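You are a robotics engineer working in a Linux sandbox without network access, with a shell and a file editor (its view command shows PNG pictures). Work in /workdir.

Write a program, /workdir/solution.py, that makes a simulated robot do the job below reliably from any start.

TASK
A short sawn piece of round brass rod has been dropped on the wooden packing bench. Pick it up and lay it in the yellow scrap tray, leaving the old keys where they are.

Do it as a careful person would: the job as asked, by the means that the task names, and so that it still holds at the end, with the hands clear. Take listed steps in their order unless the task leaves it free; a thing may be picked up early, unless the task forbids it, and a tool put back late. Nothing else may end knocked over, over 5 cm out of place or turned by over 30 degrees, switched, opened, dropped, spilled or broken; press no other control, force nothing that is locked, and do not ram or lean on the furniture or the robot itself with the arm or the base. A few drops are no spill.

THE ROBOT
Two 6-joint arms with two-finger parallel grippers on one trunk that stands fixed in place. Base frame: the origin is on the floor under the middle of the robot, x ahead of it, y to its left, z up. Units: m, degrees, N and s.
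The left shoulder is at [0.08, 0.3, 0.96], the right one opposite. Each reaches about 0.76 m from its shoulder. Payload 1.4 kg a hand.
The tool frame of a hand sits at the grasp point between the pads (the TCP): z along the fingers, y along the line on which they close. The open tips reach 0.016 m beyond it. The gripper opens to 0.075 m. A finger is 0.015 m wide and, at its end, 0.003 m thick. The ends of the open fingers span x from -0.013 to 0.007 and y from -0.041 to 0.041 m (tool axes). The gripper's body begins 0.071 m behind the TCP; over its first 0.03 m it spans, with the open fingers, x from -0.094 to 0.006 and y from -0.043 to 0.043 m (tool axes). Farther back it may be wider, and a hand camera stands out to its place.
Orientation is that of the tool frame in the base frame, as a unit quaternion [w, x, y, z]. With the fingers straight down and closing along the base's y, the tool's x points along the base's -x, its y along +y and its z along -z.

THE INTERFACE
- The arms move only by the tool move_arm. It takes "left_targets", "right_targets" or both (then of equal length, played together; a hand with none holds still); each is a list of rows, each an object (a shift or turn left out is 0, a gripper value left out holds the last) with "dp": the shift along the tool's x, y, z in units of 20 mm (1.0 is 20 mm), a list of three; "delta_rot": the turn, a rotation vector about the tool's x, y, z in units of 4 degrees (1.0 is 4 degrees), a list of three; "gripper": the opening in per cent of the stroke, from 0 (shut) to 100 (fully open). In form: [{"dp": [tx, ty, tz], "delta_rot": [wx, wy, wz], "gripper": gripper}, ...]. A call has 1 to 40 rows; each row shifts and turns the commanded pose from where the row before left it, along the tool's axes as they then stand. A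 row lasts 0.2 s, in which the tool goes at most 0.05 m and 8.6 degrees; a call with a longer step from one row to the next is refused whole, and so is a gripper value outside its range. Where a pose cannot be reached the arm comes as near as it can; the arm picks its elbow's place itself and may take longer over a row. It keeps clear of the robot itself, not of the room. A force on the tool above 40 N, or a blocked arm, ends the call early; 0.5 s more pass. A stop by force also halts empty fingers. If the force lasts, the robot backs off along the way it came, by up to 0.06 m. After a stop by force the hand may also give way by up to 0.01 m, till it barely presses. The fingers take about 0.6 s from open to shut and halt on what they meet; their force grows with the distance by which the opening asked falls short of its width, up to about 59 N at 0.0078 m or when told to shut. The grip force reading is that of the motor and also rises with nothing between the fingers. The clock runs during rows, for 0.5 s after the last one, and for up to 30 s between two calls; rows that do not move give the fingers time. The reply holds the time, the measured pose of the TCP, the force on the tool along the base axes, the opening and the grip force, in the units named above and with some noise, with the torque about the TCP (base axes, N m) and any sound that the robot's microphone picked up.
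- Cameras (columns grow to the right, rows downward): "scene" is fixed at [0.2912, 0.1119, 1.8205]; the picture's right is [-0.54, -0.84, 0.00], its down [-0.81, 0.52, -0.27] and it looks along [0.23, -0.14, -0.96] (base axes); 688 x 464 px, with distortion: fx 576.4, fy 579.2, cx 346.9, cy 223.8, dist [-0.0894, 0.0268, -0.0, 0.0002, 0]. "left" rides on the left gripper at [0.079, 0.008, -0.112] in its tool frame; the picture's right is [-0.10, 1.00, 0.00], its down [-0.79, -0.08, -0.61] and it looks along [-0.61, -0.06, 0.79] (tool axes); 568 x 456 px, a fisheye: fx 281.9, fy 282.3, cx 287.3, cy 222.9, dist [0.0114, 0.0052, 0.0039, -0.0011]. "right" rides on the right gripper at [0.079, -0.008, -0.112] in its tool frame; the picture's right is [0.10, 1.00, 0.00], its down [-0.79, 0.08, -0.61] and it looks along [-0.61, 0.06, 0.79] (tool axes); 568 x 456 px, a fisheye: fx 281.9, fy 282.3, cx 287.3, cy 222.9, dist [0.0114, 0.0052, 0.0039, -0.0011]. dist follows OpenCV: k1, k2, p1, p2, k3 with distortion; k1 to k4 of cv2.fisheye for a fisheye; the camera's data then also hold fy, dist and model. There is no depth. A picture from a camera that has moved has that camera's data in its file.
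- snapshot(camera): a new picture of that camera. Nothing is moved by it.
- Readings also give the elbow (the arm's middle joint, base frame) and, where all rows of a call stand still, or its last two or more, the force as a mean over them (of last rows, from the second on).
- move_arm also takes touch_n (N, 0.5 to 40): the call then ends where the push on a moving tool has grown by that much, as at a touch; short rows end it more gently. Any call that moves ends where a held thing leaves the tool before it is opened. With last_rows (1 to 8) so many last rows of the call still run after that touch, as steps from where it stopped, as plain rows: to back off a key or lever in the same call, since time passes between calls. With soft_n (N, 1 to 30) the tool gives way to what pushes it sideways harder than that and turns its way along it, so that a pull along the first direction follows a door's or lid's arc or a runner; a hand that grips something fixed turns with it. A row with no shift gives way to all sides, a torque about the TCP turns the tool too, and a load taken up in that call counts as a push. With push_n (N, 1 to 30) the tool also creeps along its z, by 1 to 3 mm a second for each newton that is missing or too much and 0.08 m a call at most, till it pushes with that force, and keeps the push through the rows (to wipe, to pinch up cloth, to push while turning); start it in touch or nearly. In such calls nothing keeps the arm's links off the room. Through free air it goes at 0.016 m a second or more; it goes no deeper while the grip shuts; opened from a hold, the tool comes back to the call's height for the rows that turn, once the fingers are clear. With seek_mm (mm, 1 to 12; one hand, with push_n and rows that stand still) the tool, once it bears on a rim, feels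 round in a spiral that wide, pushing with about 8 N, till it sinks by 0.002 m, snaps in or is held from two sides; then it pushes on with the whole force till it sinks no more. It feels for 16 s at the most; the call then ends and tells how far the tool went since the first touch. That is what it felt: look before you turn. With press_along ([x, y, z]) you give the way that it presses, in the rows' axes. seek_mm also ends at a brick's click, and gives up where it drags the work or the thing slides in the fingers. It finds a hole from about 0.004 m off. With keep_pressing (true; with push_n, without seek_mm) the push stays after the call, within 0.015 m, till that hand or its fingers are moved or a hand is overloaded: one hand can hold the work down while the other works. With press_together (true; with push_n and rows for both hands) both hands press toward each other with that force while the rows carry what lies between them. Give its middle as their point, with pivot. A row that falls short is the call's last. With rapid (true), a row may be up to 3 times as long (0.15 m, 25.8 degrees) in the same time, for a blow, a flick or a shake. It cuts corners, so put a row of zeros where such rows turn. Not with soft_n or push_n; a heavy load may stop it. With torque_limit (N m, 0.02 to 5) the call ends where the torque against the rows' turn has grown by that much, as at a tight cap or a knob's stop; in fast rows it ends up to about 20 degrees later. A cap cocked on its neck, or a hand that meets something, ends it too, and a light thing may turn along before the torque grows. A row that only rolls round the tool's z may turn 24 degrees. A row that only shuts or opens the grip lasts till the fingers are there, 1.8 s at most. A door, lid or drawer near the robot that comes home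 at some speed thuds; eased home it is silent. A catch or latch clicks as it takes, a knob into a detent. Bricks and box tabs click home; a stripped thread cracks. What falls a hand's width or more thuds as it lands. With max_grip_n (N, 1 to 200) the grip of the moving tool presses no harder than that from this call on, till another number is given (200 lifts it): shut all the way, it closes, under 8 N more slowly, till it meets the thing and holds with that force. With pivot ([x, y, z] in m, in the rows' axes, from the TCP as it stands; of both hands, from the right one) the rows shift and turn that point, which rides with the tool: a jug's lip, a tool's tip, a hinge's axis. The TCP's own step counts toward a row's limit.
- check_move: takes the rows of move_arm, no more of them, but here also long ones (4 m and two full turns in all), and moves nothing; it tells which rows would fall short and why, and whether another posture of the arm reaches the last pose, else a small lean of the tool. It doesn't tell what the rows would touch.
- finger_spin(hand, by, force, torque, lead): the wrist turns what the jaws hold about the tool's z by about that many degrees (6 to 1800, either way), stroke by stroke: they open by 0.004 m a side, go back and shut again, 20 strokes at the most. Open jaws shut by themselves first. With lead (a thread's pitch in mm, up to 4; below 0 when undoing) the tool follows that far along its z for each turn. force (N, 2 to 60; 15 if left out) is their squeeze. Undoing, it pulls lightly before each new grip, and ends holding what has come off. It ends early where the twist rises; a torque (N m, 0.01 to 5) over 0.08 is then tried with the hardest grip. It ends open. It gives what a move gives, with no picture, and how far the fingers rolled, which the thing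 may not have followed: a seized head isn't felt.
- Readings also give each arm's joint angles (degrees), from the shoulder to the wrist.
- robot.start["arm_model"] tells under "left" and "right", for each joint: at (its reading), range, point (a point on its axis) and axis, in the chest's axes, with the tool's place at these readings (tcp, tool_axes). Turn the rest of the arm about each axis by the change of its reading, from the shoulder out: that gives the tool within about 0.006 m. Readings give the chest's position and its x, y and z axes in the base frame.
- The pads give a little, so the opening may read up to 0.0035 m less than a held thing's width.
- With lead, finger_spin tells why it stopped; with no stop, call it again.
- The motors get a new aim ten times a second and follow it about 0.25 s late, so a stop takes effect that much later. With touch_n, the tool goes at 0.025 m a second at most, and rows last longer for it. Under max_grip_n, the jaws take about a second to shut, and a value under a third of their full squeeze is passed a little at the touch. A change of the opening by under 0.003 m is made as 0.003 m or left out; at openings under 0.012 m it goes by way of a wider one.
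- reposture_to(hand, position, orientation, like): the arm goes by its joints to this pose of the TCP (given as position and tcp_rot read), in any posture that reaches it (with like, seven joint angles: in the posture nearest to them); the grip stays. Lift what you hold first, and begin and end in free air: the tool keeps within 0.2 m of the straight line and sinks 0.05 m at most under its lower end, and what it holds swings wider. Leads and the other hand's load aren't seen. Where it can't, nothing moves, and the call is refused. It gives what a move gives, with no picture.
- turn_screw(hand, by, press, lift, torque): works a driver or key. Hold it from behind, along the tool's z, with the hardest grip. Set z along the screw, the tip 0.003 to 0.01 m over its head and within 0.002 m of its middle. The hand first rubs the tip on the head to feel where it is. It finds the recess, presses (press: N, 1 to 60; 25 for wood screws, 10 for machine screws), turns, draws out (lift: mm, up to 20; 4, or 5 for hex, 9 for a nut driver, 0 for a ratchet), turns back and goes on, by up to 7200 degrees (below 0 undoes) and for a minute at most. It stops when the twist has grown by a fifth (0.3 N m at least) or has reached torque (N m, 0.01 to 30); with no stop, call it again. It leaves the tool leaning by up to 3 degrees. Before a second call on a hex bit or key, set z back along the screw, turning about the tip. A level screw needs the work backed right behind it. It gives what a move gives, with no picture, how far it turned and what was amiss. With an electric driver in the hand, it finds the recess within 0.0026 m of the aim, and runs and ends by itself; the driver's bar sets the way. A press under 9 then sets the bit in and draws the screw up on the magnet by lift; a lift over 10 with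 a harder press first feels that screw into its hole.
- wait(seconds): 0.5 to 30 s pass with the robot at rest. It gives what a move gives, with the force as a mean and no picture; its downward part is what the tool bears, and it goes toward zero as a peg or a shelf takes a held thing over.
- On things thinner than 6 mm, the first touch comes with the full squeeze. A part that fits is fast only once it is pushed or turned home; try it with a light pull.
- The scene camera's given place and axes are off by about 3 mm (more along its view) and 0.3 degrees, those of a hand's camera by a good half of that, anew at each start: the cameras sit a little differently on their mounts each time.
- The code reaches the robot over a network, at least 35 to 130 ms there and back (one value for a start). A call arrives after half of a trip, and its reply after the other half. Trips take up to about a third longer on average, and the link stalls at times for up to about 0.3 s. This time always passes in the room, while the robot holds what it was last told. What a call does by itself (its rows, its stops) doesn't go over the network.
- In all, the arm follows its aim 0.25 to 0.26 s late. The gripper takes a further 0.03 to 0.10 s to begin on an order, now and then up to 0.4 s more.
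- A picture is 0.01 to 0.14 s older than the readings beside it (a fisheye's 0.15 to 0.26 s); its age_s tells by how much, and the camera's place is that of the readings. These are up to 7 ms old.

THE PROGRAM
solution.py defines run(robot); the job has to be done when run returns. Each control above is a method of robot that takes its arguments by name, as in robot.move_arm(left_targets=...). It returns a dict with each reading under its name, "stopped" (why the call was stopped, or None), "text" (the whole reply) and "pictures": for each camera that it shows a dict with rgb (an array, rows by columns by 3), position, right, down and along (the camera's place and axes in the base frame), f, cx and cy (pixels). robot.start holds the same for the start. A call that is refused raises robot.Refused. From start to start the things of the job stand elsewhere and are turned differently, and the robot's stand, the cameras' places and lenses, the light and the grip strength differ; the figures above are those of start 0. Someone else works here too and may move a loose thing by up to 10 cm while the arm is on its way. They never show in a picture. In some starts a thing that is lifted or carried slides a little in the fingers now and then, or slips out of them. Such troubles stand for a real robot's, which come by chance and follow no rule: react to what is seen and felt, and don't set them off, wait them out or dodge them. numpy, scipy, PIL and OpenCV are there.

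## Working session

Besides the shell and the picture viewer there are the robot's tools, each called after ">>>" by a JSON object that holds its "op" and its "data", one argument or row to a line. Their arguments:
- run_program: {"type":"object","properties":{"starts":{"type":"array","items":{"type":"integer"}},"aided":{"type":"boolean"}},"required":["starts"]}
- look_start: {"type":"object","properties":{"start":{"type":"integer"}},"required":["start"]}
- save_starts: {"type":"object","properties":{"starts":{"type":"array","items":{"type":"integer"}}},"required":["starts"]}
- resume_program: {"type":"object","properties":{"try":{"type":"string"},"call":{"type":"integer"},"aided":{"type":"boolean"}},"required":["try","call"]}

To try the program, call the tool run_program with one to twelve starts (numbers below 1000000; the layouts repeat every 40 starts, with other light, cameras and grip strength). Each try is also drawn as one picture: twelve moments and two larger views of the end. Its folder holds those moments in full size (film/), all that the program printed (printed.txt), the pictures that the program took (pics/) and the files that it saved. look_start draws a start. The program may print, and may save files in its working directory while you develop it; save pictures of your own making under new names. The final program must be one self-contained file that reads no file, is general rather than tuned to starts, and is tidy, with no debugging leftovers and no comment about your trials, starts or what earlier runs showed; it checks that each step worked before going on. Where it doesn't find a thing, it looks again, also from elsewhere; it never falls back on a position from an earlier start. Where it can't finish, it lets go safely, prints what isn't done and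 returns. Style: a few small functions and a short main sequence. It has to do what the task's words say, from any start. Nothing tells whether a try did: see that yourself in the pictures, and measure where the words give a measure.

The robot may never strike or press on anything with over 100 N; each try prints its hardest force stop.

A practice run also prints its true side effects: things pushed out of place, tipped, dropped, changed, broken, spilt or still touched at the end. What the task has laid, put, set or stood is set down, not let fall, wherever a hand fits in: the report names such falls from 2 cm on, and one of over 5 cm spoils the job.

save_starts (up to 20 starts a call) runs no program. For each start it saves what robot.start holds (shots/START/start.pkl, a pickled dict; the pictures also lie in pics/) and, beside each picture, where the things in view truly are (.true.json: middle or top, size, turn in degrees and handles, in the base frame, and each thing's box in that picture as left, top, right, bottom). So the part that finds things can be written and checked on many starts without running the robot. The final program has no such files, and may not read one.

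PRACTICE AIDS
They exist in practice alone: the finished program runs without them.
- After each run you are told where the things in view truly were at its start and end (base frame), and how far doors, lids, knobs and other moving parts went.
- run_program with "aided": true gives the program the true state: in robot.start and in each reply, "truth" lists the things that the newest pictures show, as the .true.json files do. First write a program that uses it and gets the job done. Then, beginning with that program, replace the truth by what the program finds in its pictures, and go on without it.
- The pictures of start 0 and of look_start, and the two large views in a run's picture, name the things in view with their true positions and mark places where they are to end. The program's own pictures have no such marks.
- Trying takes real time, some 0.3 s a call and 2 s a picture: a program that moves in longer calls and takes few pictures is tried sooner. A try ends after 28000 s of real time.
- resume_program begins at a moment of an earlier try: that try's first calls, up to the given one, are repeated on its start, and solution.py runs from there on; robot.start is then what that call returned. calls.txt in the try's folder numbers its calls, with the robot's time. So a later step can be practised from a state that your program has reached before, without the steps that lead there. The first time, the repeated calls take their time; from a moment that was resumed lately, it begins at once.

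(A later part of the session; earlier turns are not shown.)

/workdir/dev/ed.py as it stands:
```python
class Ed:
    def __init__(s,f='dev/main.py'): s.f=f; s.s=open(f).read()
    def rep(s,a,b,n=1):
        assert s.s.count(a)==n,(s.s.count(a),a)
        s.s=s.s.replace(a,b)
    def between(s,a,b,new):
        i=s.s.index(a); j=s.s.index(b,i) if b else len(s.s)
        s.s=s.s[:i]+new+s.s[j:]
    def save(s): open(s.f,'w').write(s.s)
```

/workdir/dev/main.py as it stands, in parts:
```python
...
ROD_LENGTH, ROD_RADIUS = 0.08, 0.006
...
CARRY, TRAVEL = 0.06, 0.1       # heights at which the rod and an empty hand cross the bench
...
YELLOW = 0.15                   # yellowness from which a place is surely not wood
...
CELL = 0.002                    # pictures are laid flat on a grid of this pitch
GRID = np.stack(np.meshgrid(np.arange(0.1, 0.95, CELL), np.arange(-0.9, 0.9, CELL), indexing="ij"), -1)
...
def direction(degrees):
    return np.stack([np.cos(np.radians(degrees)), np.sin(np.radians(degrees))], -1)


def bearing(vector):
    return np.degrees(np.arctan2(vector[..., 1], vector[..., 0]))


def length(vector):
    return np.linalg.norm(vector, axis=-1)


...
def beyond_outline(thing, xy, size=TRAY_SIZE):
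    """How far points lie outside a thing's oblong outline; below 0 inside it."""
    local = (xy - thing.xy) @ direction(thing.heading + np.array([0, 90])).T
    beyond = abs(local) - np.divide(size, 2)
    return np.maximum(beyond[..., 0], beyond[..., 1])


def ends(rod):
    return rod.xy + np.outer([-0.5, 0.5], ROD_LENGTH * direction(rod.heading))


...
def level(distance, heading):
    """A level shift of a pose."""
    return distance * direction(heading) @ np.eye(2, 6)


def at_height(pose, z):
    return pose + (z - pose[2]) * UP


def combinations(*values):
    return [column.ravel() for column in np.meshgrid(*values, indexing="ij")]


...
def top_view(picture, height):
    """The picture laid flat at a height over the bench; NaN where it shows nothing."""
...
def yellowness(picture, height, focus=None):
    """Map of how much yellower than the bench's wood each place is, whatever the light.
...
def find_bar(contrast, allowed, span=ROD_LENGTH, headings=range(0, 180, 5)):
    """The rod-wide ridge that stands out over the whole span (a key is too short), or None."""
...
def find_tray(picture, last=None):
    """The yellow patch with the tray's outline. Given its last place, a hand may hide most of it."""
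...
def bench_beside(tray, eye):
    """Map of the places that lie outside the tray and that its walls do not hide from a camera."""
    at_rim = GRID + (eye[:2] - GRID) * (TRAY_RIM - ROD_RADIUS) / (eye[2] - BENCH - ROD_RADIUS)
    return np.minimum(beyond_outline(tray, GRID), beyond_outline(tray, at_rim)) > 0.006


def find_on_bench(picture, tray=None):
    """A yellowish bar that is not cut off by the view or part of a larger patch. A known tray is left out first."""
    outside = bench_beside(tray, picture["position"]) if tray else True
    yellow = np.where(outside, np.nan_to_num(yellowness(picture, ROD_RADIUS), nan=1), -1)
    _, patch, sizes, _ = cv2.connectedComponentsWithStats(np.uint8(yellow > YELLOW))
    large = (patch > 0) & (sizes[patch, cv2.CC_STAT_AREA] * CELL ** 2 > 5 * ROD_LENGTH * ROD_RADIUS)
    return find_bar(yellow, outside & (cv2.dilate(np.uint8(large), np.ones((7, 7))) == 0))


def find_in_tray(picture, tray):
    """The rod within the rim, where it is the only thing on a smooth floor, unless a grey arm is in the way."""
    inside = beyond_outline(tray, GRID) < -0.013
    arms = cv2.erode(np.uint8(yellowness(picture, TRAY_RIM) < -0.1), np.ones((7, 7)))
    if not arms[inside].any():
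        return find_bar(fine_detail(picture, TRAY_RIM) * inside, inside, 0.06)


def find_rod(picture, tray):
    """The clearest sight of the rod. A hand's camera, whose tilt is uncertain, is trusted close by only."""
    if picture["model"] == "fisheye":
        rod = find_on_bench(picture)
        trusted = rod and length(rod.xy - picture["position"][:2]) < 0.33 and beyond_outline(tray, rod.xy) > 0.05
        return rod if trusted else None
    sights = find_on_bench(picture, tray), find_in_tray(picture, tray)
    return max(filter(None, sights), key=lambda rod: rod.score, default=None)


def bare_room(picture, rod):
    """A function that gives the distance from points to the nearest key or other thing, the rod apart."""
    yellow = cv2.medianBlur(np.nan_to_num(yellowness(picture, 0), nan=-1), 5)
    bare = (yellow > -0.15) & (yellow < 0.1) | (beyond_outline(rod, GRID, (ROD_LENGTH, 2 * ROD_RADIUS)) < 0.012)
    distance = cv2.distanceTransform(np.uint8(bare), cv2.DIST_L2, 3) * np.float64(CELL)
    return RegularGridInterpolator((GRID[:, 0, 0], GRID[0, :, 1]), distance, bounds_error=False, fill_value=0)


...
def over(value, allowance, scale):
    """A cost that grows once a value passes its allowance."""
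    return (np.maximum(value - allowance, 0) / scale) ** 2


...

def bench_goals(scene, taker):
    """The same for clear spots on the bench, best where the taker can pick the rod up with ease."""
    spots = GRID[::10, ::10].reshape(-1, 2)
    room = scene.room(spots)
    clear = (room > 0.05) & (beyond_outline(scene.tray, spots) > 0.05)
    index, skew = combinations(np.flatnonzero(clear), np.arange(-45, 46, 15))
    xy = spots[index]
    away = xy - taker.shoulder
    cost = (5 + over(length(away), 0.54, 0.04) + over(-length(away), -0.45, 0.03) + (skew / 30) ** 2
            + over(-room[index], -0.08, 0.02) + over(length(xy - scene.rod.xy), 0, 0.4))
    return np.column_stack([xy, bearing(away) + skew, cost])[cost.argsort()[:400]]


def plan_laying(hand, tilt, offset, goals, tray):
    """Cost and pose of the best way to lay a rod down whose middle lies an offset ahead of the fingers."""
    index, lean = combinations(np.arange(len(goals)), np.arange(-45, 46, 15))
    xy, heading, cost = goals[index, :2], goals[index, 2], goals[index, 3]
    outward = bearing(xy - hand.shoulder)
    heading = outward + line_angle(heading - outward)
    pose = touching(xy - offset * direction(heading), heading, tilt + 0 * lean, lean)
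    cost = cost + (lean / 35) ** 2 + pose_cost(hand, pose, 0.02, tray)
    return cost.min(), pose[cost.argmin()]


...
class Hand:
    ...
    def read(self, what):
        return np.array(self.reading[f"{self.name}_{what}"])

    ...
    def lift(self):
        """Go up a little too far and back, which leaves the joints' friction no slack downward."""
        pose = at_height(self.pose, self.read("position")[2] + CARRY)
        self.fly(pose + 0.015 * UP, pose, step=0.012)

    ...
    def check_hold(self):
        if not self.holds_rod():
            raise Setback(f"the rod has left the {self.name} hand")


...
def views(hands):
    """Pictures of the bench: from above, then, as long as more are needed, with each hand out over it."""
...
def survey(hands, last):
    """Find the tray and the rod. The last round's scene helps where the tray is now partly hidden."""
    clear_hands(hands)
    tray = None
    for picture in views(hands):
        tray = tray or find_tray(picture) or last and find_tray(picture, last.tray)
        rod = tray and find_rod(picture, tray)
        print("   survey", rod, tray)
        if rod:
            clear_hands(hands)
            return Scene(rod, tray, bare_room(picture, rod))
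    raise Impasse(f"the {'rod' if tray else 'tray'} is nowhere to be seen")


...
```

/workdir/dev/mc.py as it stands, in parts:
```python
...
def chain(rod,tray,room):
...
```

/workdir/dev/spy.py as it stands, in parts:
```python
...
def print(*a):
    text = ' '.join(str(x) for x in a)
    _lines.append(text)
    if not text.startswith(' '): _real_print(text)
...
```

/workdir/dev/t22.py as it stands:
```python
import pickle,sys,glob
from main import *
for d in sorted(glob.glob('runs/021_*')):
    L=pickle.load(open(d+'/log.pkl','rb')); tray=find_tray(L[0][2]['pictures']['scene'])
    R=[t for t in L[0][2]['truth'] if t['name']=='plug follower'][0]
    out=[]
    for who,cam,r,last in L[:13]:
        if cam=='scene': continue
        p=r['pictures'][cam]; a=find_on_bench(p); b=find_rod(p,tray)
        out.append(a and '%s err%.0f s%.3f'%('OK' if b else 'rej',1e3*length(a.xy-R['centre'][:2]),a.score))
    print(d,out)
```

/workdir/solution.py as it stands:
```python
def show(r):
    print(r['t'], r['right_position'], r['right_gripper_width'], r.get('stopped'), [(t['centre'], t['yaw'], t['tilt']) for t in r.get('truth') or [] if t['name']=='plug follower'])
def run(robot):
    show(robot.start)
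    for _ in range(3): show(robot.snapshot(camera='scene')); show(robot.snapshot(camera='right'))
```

View /tmp/a.png

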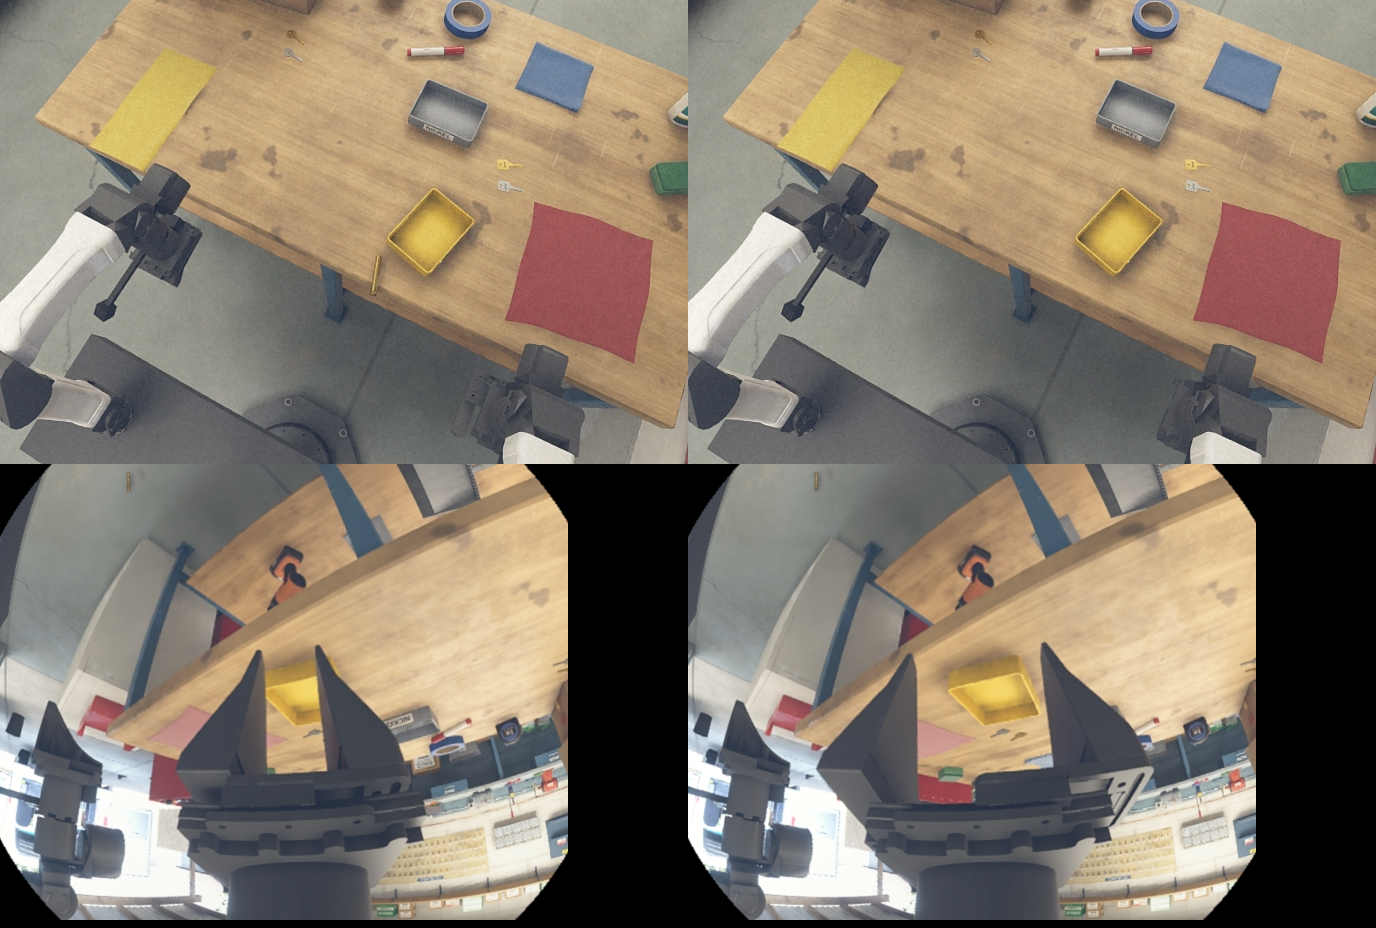

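```bash
cd /workdir && cp dev/final_v1.py solution.py && cat dev/mc.py && head -45 /tmp/new3.txt | cut -c1-200
```

```text
import pickle,json,time,sys
from multiprocessing import Pool
from main import *
np.set_printoptions(precision=3,suppress=True,linewidth=200)
H=[type('H',(),dict(shoulder=np.array([.06,s]),name=n)) for s,n in((.3,'L'),(-.3,'R'))]
def chain(rod,tray,room):
    out=''
    for k in range(5):
        sc=Scene(rod,tray,room); D=choose_drawing(H,sc); g=choose_grip(H,sc,10+D.cost if D else np.inf)
        if g is None:
            if D is None: return False,out+' | NO DRAW r=%.3f'%min(length(rod.xy-h.shoulder) for h in H)
            c,h,q,pull=D; tip=q[:3]+.016*orientation(q)[:,2]
            if c==np.inf: return False,out+' | NO DRAW r=%.3f'%min(length(rod.xy-h.shoulder) for h in H)
            out+=' | DRAW %s %.1f b%d d%.3f tip %s'%(h.name,c,q[5],np.hypot(*wrist_place(h.shoulder,q)[:2]),np.round((tip[:2]-rod.xy)@direction(bearing(rod.xy-h.shoulder)+np.array([0,90])).T*1e3)); rod=Thing(rod.xy+.7*pull[:2],rod.heading)
            gap=beyond_outline(tray,rod.xy+np.outer([-.04,0,.04],direction(rod.heading))).min()
            if gap<0: out+=' HITS TRAY %.0f'%(gap*1e3)
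            continue
        c,q=plan_laying(g.hand,g.pose[4],g.offset,all_goals(H,sc),tray)
        if c==np.inf: return False,out+' | NO LAY'
        xy=q[:2]+g.offset*direction(q[3]); ins=beyond_outline(tray,xy)<0
        out+=' | %s %.1f a%d b%d g%d s%d w%d > %s %.1f b%d'%(g.hand.name,g.cost,g.pose[4],g.pose[5],line_angle(g.pose[3]-rod.heading),g.offset*1e3,g.opening*1e3,'T' if ins else np.round(xy,2),c,q[5])
        if ins: return True,out
        rod=Thing(xy,q[3])
    return False,out+' LOOP'
def job(i):
    p=pickle.load(open(f'shots/{i}/start.pkl','rb'))['pictures']['scene']
    tray=find_tray(p); rod=find_on_bench(p,tray); room=bare_room(p,rod); rng=np.random.default_rng(i); res=[]
    res.append((i,-1,*chain(rod,tray,room),rod,tray))
    while len(res)<1+int(sys.argv[1]):
        r=Thing(rod.xy+rng.uniform(.04,.1)*direction(rng.uniform(0,360)),rod.heading)
        gap=beyond_outline(tray,r.xy+np.outer(np.linspace(-.04,.04,5),direction(r.heading))).min()
        if gap>.02: res.append((i,gap,*chain(r,tray,room),r,tray))
    return res
if __name__=='__main__':
    R=sum(Pool().map(job,range(40)),[])
    for i,gap,ok,out,r,t in R:
        if gap<0 or not ok or 'HITS' in out or (gap<0 and 'DRAW' in out): print(i,'gap%.0f'%(gap*1e3),r.xy,r.heading,out)
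    print(sum(x[2] for x in R),len(R),'draws',sum('DRAW' in x[3] for x in R))
0 gap-1000 [0.73  0.084] 135  | DRAW L 1.0 b56 d0.505 tip [30. -3.] | L 0.7 a40 b0 g7 s10 w70 > T 2.0 b15
1 gap-1000 [0.517 0.154] 30  | R 2.3 a40 b8 g0 s10 w70 > T 4.4 b-15
2 gap-1000 [0.592 0.301] 35  | L 0.6 a20 b-8 g0 s0 w70 > T 1.9 b30
3 gap-1000 [0.598 0.003] 125  | R 6.6 a40 b8 g44 s0 w70 > T 1.4 b15
4 gap-1000 [0.516 0.226] 125  | L 0.0 a30 b0 g0 s0 w70 > T 0.0 b0
5 gap-1000 [0.806 0.092] 155  | DRAW L 10.0 b68 d0.506 tip [-10.   3.] | L 9.7 a45 b20 g-4 s20 w70 > [ 0.55 -0.02] 16.2 b0 | R 0.0 a35 b0 g0 s0 w70 > T 7.6 b-30
6 gap-1000 [0.534 0.036] 135  | R 2.1 a40 b4 g30 s0 w70 > T 0.1 b0
7 gap-1000 [0.696 0.158] 155  | L 3.4 a45 b0 g2 s20 w70 > T 5.3 b0
8 gap-1000 [0.626 0.108] 10  | L 4.0 a35 b-4 g-13 s0 w45 > T 2.4 b30
9 gap-1000 [0.674 0.088] 70  | DRAW L 0.1 b-47 d0.491 tip [30. -3.] | L 4.9 a35 b-16 g-23 s0 w70 > T 2.4 b-30
10 gap-1000 [0.594 0.174] 10  | L 0.0 a30 b0 g1 s0 w70 > [0.51 0.02] 6.2 b-15 | R 0.0 a30 b0 g0 s0 w70 > T 0.0 b0
11 gap-1000 [0.527 0.109] 145  | L 0.0 a20 b0 g-2 s0 w70 > [0.49 0.  ] 5.3 b-15 | R 0.0 a30 b0 g0 s0 w70 > T 0.0 b0
12 gap-1000 [0.64  0.183] 160  | L 0.0 a35 b0 g-1 s0 w70 > T 0.2 b15
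13 gap-1000 [0.745 0.159] 10  | DRAW L 0.9 b56 d0.500 tip [30. -3.] | L 0.2 a40 b0 g-5 s0 w70 > [ 0.53 -0.  ] 10.2 b0 | R 0.1 a40 b0 g0 s0 w70 > T 0.8 b15
14 gap-1000 [0.614 0.212] 25  | L 0.0 a35 b0 g1 s0 w70 > [ 0.51 -0.  ] 8.9 b-15 | R 0.0 a35 b0 g0 s0 w70 > T 2.9 b-30
15 gap-1000 [0.647 0.22 ] 120  | L 1.2 a35 b8 g12 s0 w70 > T 9.5 b45
16 gap-1000 [0.492 0.072] 170  | R 0.2 a35 b4 g5 s0 w70 > T 0.2 b15
17 gap-1000 [0.693 0.185] 100  | L 6.6 a45 b4 g44 s0 w70 > T 1.7 b0
18 gap-1000 [0.656 0.113] 20  | L 1.3 a40 b-4 g-12 s10 w70 > [ 0.51 -0.  ] 11.0 b0 | R 0.0 a30 b0 g0 s0 w70 > T 5.5 b30
19 gap-1000 [0.522 0.084] 90  | R 0.9 a40 b-4 g-10 s10 w70 > T 2.8 b-15
20 gap-1000 [0.487 0.157] 55  | L 0.2 a10 b-4 g6 s0 w70 > T 0.8 b15
21 gap-1000 [0.466 0.6  ] 85  | L 0.0 a20 b0 g1 s0 w70 > T 0.0 b0
22 gap-1000 [0.498 0.076] 110  | R 2.1 a35 b-8 g-19 s10 w70 > T 0.1 b0
23 gap-1000 [0.641 0.294] 100  | L 2.8 a35 b12 g19 s0 w70 > T 2.5 b30
24 gap-1000 [0.579 0.244] 120  | L 0.1 a40 b0 g-1 s0 w70 > [0.51 0.03] 7.9 b0 | R 0.2 a40 b0 g-4 s0 w70 > T 0.3 b0
25 gap-1000 [0.636 0.133] 160  | L 0.1 a40 b0 g-1 s0 w70 > [0.53 0.05] 9.4 b0 | R 0.2 a35 b0 g-5 s0 w70 > T 0.0 b0
26 gap-1000 [0.518 0.264] 25  | L 0.0 a20 b0 g0 s0 w70 > [0.49 0.  ] 6.9 b-15 | R 0.1 a40 b0 g0 s0 w70 > T 0.1 b0
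27 gap-1000 [ 0.67  -0.012] 45  | DRAW L 0.4 b-53 d0.500 tip [30.  0.] | R 2.4 a40 b0 g-18 s0 w70 > T 0.1 b0
28 gap-1000 [0.674 0.22 ] 145  | L 0.6 a40 b0 g7 s10 w70 > T 1.1 b15
29 gap-1000 [0.697 0.047] 35  | DRAW L 0.4 b53 d0.500 tip [30.  0.] | R 5.0 a45 b0 g0 s20 w70 > T 3.1 b0
30 gap-1000 [0.694 0.133] 20  | L 4.6 a40 b-20 g0 s10 w70 > T 5.2 b-30
31 gap-1000 [0.647 0.078] 75  | L 7.3 a45 b4 g44 s0 w70 > [ 0.55 -0.  ] 9.8 b0 | R 0.0 a35 b0 g0 s0 w70 > T 0.3 b-15
32 gap-1000 [0.51 0.18] 130  | L 0.0 a35 b0 g0 s0 w70 > T 0.3 b-15
33 gap-1000 [0.682 0.19 ] 5  | L 0.8 a40 b-4 g-5 s10 w70 > T 5.3 b-30
34 gap-1000 [0.572 0.273] 125  | L 0.0 a35 b0 g2 s0 w70 > T 0.0 b0
35 gap-1000 [0.546 0.112] 165  | R 4.5 a40 b16 g10 s10 w70 > T 2.7 b15
36 gap-1000 [0.602 0.135] 50  | L 0.5 a40 b-4 g-11 s0 w70 > [ 0.51 -0.02] 15.8 b0 | R 0.4 a35 b0 g0 s10 w70 > T 7.6 b-30
37 gap-1000 [0.631 0.107] 55  | L 2.9 a40 b-8 g-28 s0 w70 > [ 0.53 -0.04] 15.5 b-15 | R 0.0 a30 b0 g0 s0 w70 > T 9.6 b45
38 gap-1000 [0.636 0.034] 35  | R 3.8 a45 b0 g-4 s10 w70 > T 1.8 b0
39 gap-1000 [0.661 0.056] 50  | L 8.4 a45 b-8 g-42 s0 w70 > [0.51 0.03] 8.0 b0 | R 0.0 a35 b0 g0 s0 w70 > T 0.0 b0
40 40 draws 6
```

```bash
cd /workdir && cp dev/main.py dev/main_v14.py && python3 - <<'EOF'
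import sys,re; sys.path.insert(0,'dev')
from ed import Ed
e=Ed()
e.between("def bench_goals(scene, taker):","def plan_laying(",'''def bench_goals(scene, taker):
    """The same for clear spots on the bench, best where the taker can pick the rod up with ease.

    They keep well back from the front edge, whose wooden face looks like more bench from above.
    """
    spots = GRID[::5, ::10].reshape(-1, 2)
    room, room_in_front = scene.room(spots), scene.room(spots - 0.07 * direction(bearing(spots)))
    clear = (room > 0.05) & (room_in_front > 0.02) & (beyond_outline(scene.tray, spots) > 0.05)
    index, skew = combinations(np.flatnonzero(clear), np.arange(-45, 46, 15))
    xy = spots[index]
    away = xy - taker.shoulder
    cost = (3 + over(length(away), 0.56, 0.04) + over(-length(away), -0.45, 0.03) + (skew / 30) ** 2
            + over(-room[index], -0.08, 0.02) + over(-room_in_front[index], -0.06, 0.015)
            + over(length(xy - scene.rod.xy), 0, 0.4))
    return np.column_stack([xy, bearing(away) + skew, cost])[cost.argsort()[:600]]


''')
e.save()
s=open('dev/mc.py').read()
s=s.replace("def chain(rod,tray,room):","def chain(rod,tray,room,edge=0):").replace("'T' if ins else np.round(xy,2),","'T' if ins else str(np.round(xy,2))+' EDGE%.0f TRAY%.0f'%(1e3*(xy[0]-edge),1e3*beyond_outline(tray,xy)),")
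s=s.replace("    res.append((i,-1,*chain(rod,tray,room),rod,tray))","    cl=[x for x in json.load(open(f'shots/{i}/pics/000_scene.true.json'))['things'] if x['name']=='polishing cloth']; edge=cl[0]['centre'][0]-0.15 if cl else 0\n    res.append((i,-1,*chain(rod,tray,room,edge),rod,tray))").replace("*chain(r,tray,room),r,tray","*chain(r,tray,room,edge),r,tray")
s=s.replace("    print(sum(x[2]","    E=[int(m) for x in R for m in re.findall(r'EDGE(-?\\d+)',x[3])]; print('edges',sorted(E)[:20],len(E))\n    print(sum(x[2]").replace("import pickle,json,time,sys","import pickle,json,time,sys,re")
open('dev/mc.py','w').write(s)
EOF
OMP_NUM_THREADS=1 python3 dev/mc.py 0 > /tmp/new4.txt; cut -c1-200 /tmp/new4.txt
```

```text
0 gap-1000 [0.73  0.084] 135  | DRAW L 1.0 b56 d0.505 tip [30. -3.] | L 0.7 a40 b0 g7 s10 w70 > T 2.0 b15
1 gap-1000 [0.517 0.154] 35  | R 2.2 a40 b8 g0 s10 w70 > T 4.4 b-15
2 gap-1000 [0.592 0.301] 35  | L 0.6 a20 b-8 g0 s0 w70 > T 1.9 b30
3 gap-1000 [0.598 0.003] 125  | R 6.6 a40 b8 g44 s0 w70 > T 1.4 b15
4 gap-1000 [0.516 0.226] 125  | L 0.0 a30 b0 g0 s0 w70 > T 0.0 b0
5 gap-1000 [0.806 0.091] 160  | DRAW L 10.0 b68 d0.505 tip [-10.   1.] | L 10.2 a45 b20 g-5 s20 w70 > [ 0.6  -0.04] EDGE97 TRAY67 16.3 b-15 | R 0.2 a35 b4 g0 s0 w70 > T 7.6 b-30
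6 gap-1000 [0.535 0.036] 135  | R 2.1 a40 b4 g30 s0 w70 > T 0.1 b0
7 gap-1000 [0.697 0.158] 155  | L 3.4 a45 b0 g2 s20 w70 > T 5.3 b0
8 gap-1000 [0.626 0.108] 10  | L 4.0 a35 b-4 g-13 s0 w45 > T 2.4 b30
9 gap-1000 [0.674 0.088] 70  | DRAW L 0.1 b-47 d0.491 tip [30. -3.] | L 4.9 a35 b-16 g-23 s0 w70 > T 2.4 b-30
10 gap-1000 [0.594 0.174] 10  | L 0.0 a30 b0 g1 s0 w70 > [0.56 0.04] EDGE112 TRAY70 6.2 b-15 | R 0.2 a40 b0 g-9 s0 w70 > T 0.1 b0
11 gap-1000 [0.527 0.109] 145  | L 0.0 a30 b0 g-2 s0 w70 > [0.54 0.02] EDGE92 TRAY67 4.0 b-15 | R 0.3 a35 b0 g10 s0 w70 > T 0.0 b0
12 gap-1000 [0.641 0.183] 160  | L 0.0 a35 b0 g-1 s0 w70 > T 0.2 b15
13 gap-1000 [0.745 0.159] 10  | DRAW L 0.9 b56 d0.500 tip [30. -3.] | L 0.2 a40 b0 g-5 s0 w70 > [0.6  0.06] EDGE99 TRAY74 12.2 b-15 | R 3.8 a40 b-12 g15 s10 w70 > T 0.9 b15
14 gap-1000 [0.614 0.212] 25  | L 0.0 a35 b0 g1 s0 w70 > [0.56 0.08] EDGE111 TRAY57 10.4 b-15 | R 0.6 a40 b0 g-4 s10 w70 > T 5.1 b-30
15 gap-1000 [0.647 0.219] 120  | L 1.2 a35 b8 g12 s0 w70 > T 9.5 b45
16 gap-1000 [0.491 0.072] 170  | R 0.2 a35 b4 g5 s0 w70 > T 0.2 b15
17 gap-1000 [0.694 0.185] 100  | L 6.7 a45 b4 g44 s0 w70 > T 1.7 b0
18 gap-1000 [0.655 0.113] 20  | L 1.2 a40 b-4 g-12 s10 w70 > [0.56 0.04] EDGE111 TRAY84 10.5 b0 | R 0.1 a40 b0 g0 s0 w70 > T 6.7 b0
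19 gap-1000 [0.522 0.084] 90  | R 0.9 a40 b-4 g-10 s10 w70 > T 2.8 b-15
20 gap-1000 [0.487 0.157] 55  | L 0.2 a10 b-4 g6 s0 w70 > T 0.8 b15
21 gap-1000 [0.466 0.6  ] 85  | L 0.0 a20 b0 g1 s0 w70 > T 0.0 b0
22 gap-1000 [0.498 0.076] 110  | R 2.1 a35 b-8 g-19 s10 w70 > T 0.1 b0
23 gap-1000 [0.641 0.294] 100  | L 2.8 a35 b12 g19 s0 w70 > T 2.5 b30
24 gap-1000 [0.579 0.244] 120  | L 0.0 a30 b0 g-1 s0 w70 > [0.56 0.06] EDGE112 TRAY78 8.0 b-15 | R 0.3 a40 b0 g-9 s0 w70 > T 0.3 b0
25 gap-1000 [0.635 0.133] 160  | L 0.5 a40 b0 g-1 s10 w70 > T 9.2 b0
26 gap-1000 [0.518 0.264] 25  | L 0.1 a40 b0 g0 s0 w70 > [0.55 0.09] EDGE103 TRAY58 7.8 b0 | R 0.7 a40 b0 g-5 s10 w70 > T 0.1 b0
27 gap-1000 [ 0.67  -0.012] 45  | DRAW L 0.4 b-53 d0.500 tip [30.  0.] | R 2.4 a40 b0 g-18 s0 w70 > T 0.1 b0
28 gap-1000 [0.674 0.22 ] 145  | L 0.6 a40 b0 g7 s10 w70 > T 1.1 b15
29 gap-1000 [0.697 0.047] 35  | DRAW L 0.4 b53 d0.500 tip [30.  0.] | R 5.0 a45 b0 g0 s20 w70 > T 3.1 b0
30 gap-1000 [0.694 0.133] 20  | L 4.5 a40 b-20 g0 s10 w70 > T 5.2 b-30
31 gap-1000 [0.647 0.078] 75  | L 8.8 a40 b12 g39 s0 w70 > [0.61 0.  ] EDGE109 TRAY69 9.3 b-15 | R 3.3 a40 b4 g-9 s10 w70 > T 0.7 b0
32 gap-1000 [0.51  0.181] 130  | L 0.0 a35 b0 g0 s0 w70 > T 0.3 b-15
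33 gap-1000 [0.682 0.19 ] 5  | L 0.9 a40 b-4 g-5 s10 w70 > T 5.3 b-30
34 gap-1000 [0.572 0.273] 125  | L 0.0 a35 b0 g2 s0 w70 > T 0.0 b0
35 gap-1000 [0.546 0.112] 165  | R 4.4 a40 b16 g10 s10 w70 > T 2.7 b15
36 gap-1000 [0.602 0.135] 50  | L 0.5 a40 b-4 g-11 s0 w70 > [ 0.54 -0.04] EDGE89 TRAY91 14.0 b-15 | R 0.4 a35 b0 g0 s10 w70 > T 7.6 b-30
37 gap-1000 [0.631 0.107] 55  | L 2.9 a40 b-8 g-28 s0 w70 > [ 0.57 -0.  ] EDGE119 TRAY84 14.5 b-15 | R 0.0 a35 b0 g0 s0 w70 > T 9.9 b45
38 gap-1000 [0.636 0.034] 35  | R 3.8 a45 b0 g-4 s10 w70 > T 1.8 b0
39 gap-1000 [0.661 0.056] 50  | L 8.4 a45 b-8 g-42 s0 w70 > [0.56 0.06] EDGE110 TRAY45 8.2 b0 | R 2.1 a40 b4 g-9 s10 w70 > T 0.1 b0
edges [89, 92, 97, 99, 103, 109, 110, 111, 111, 112, 112, 119] 12
40 40 draws 6
```

```bash
cd /workdir && python3 - <<'EOF'
import sys,re; sys.path.insert(0,'dev')
from ed import Ed
e=Ed()
e.rep('''    def lift(self):
        """Go up a little too far and back, which leaves the joints' friction no slack downward."""
        pose = at_height(self.pose, self.read("position")[2] + CARRY)
''','''    def lift(self, inward=0):
        """Go up a little too far and back, which leaves the joints' friction no slack downward."""
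        pose = at_height(self.pose, self.read("position")[2] + CARRY) + level(inward, bearing(self.pose))
''')
e.rep('''    hand.lift()
    hand.check_hold()
    return felt''','''    hand.lift(inward=0.02)      # over the bench and away from its edge
    hand.check_hold()
    return felt''')
e.save()
EOF
cat > dev/t28.py <<'EOF'
import sys,glob,json
from main import *
from PIL import Image
def load(f):
    p=json.load(open(f[:-4]+'.json')); p={k:(np.array(v) if isinstance(v,list) else v) for k,v in p.items()}; p['rgb']=np.array(Image.open(f).convert('RGB')); p.setdefault('model','pinhole'); return p
if __name__=='__main__':
    d=sys.argv[1]; tray=find_tray(load(d+'/pics/006_scene.png')); tiles=[]
    for f in sorted(glob.glob(d+'/pics/*.png'))[int(sys.argv[2]):]:
        p=load(f)
        try: r=find_rod(p,tray)
        except Setback: continue
        if r:
            print(f,r,p['position'])
            v=np.uint8(np.nan_to_num(top_view(p,ROD_RADIUS))); 
            y=np.uint8(np.clip(np.dstack([128+300*np.nan_to_num(yellowness(p,ROD_RADIUS))]*3),0,255))
            for im in (v,y):
                for q in ends(r): cv2.circle(im,tuple(np.round((q-GRID[0,0])/CELL).astype(int)[::-1].tolist()),4,(255,0,0),1)
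            tiles.append(np.hstack([v,y]))
    cv2.imwrite('/tmp/tiles.png',np.vstack(tiles[:3])[...,::-1])
EOF
OMP_NUM_THREADS=1 python3 dev/t28.py runs/027_start2013 10
```

```text
runs/027_start2013/pics/062_scene.png Thing(xy=array([0.53257143, 0.66871429]), heading=0, score=np.float32(0.11741269)) [ 0.2806 -0.0784  1.8219]
runs/027_start2013/pics/081_scene.png Thing(xy=array([0.53342857, 0.66871429]), heading=0, score=np.float32(0.119199105)) [ 0.2806 -0.0784  1.8219]
runs/027_start2013/pics/110_left.png Thing(xy=array([0.57181395, 0.54818605]), heading=165, score=np.float32(0.07070895)) [0.3691 0.3077 1.1093]
runs/027_start2013/pics/128_left.png Thing(xy=array([0.5627619 , 0.55019048]), heading=165, score=np.float32(0.093771614)) [0.3689 0.3069 1.1106]
```

View /tmp/tiles.png

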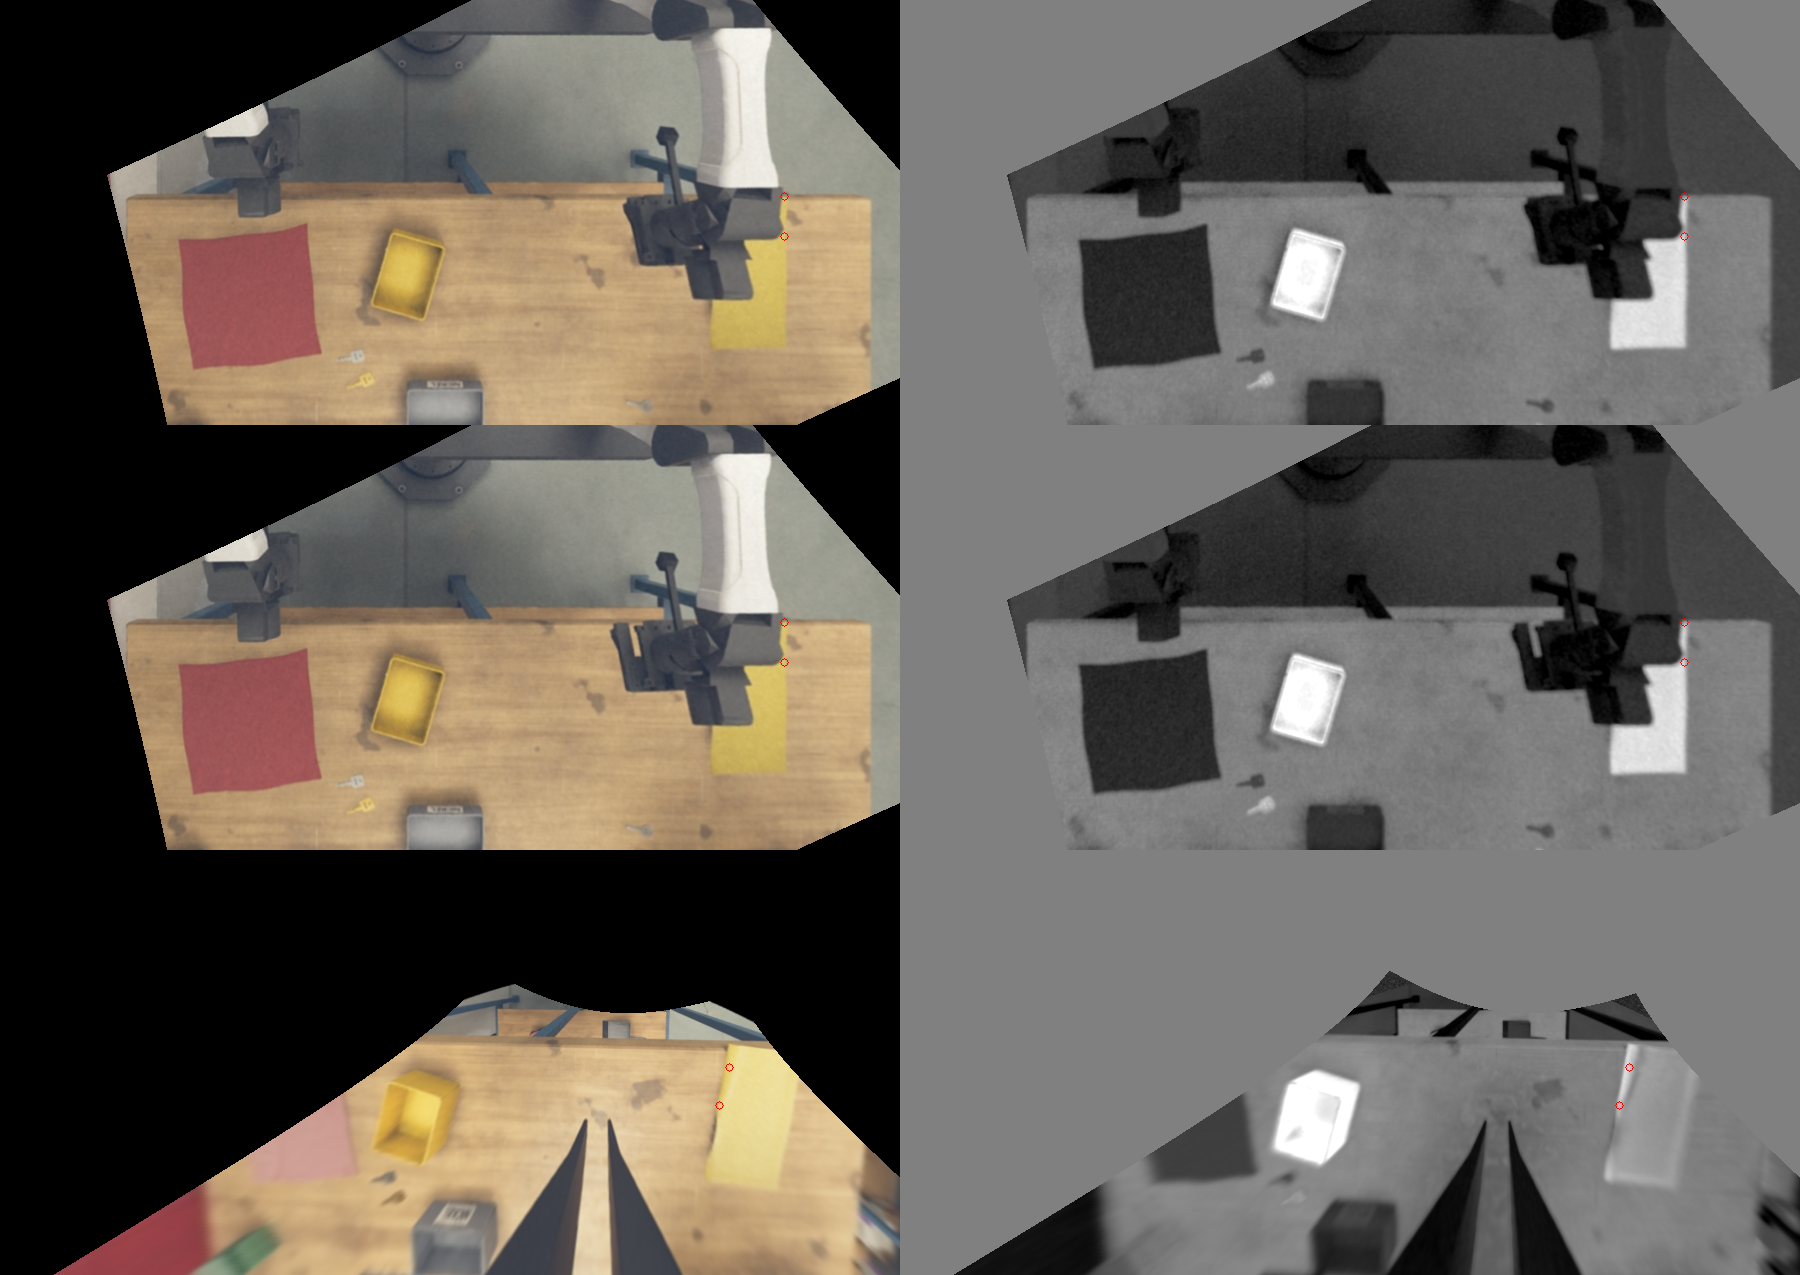

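```bash
cd /workdir && python3 - <<'EOF'
import sys,re; sys.path.insert(0,'dev')
from ed import Ed
e=Ed()
e.between("def find_on_bench(picture, tray=None):","def find_in_tray(",'''def near_large_patch(yellow, margin):
    """Map of the places on or near a yellow patch that is too large to be the rod."""
    _, patch, sizes, _ = cv2.connectedComponentsWithStats(np.uint8(yellow > YELLOW))
    large = (patch > 0) & (sizes[patch, cv2.CC_STAT_AREA] * CELL ** 2 > 5 * ROD_LENGTH * ROD_RADIUS)
    return cv2.distanceTransform(np.uint8(~large), cv2.DIST_C, 3) * CELL < margin


def find_on_bench(picture, tray=None, allowed=True):
    """A yellowish bar that is not cut off by the view or part of a larger patch. A known tray is left out first."""
    outside = bench_beside(tray, picture["position"]) if tray else True
    yellow = np.where(outside, np.nan_to_num(yellowness(picture, ROD_RADIUS), nan=1), -1)
    return find_bar(yellow, allowed & outside & ~near_large_patch(yellow, 0.007))


''')
e.between("def find_rod(picture, tray):","def bare_room(",'''def find_rod(picture, tray, overview):
    """The clearest sight of the rod, or None.

    In later views a strip of a large yellow thing may pass for it, so those of the first overview are left out.
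    A hand's camera, whose tilt is uncertain, is trusted close by only.
    """
    allowed = picture is overview or ~near_large_patch(yellowness(overview, ROD_RADIUS), 0.05)
    if picture["model"] == "fisheye":
        return find_on_bench(picture, None, allowed & (length(GRID - picture["position"][:2]) < 0.33))
    sights = find_on_bench(picture, tray, allowed), find_in_tray(picture, tray)
    return max(filter(None, sights), key=lambda rod: rod.score, default=None)


''')
e.rep('''    tray = None
    for picture in views(hands):
''','''    tray = overview = None
    for picture in views(hands):
        overview = overview or picture
''')
e.rep("rod = tray and find_rod(picture, tray)","rod = tray and find_rod(picture, tray, overview)")
e.rep("They keep well back from the front edge, whose wooden face looks like more bench from above.","They keep well back from the front edge, since wood that shows below it looks like more bench.")
e.save()
s=open('dev/t28.py').read().replace("tray=find_tray(load(d+'/pics/006_scene.png'))","O=load(d+'/pics/006_scene.png'); tray=find_tray(O)").replace("find_rod(p,tray)","find_rod(p,tray,O)").replace("    cv2.imwrite","    if tiles: cv2.imwrite")
open('dev/t28.py','w').write(s)
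open('dev/t22.py','w').write('''import pickle,sys,glob
from main import *
for d in sorted(glob.glob('runs/021_*')):
    L=pickle.load(open(d+'/log.pkl','rb')); O=L[0][2]['pictures']['scene']; tray=find_tray(O)
    R=[t for t in L[0][2]['truth'] if t['name']=='plug follower'][0]
    out=[]
    for who,cam,r,last in L[:13]:
        p=r['pictures'][cam]; a=find_rod(p,tray,O)
        out.append(cam[0]+(' err%.0f s%.3f'%(1e3*length(a.xy-R['centre'][:2]),a.score) if a else ' -'))
    print(d,out)
''')
EOF
OMP_NUM_THREADS=1 python3 dev/t28.py runs/027_start2013 10;  OMP_NUM_THREADS=1 python3 dev/t22.py
```

```text
runs/021_start1301 ['s err3 s0.086', 's -', 'l err16 s0.124', 's err2 s0.092', 'l err21 s0.142', 's err3 s0.085', 'l -', 's err3 s0.087', 'r -', 's err3 s0.084', 'r -', 's err3 s0.083', 'r -']
runs/021_start1304 ['s err6 s0.145', 's err6 s0.139', 'l err10 s0.107', 's err5 s0.145', 'l err8 s0.091', 's err6 s0.133', 'l -', 's err6 s0.144', 'r -', 's err6 s0.142', 'r -', 's err6 s0.137', 'r -']
runs/021_start1310 ['s err2 s0.156', 's err2 s0.160', 'l err65 s0.054', 's err2 s0.162', 'l -', 's err2 s0.161', 'l -', 's err2 s0.158', 'r -', 's err2 s0.161', 'r -', 's err2 s0.155', 'r -']
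runs/021_start1329 ['s err7 s0.121', 's err5 s0.154', 'l -', 's err6 s0.131', 'l -', 's err6 s0.122', 'l -', 's err6 s0.126', 'r -', 's err7 s0.123', 'r -', 's err7 s0.130', 'r -']
```

```bash
cd /workdir && cat dev/main.py dev/spy.py > solution.py
```

```text
(no output)
```

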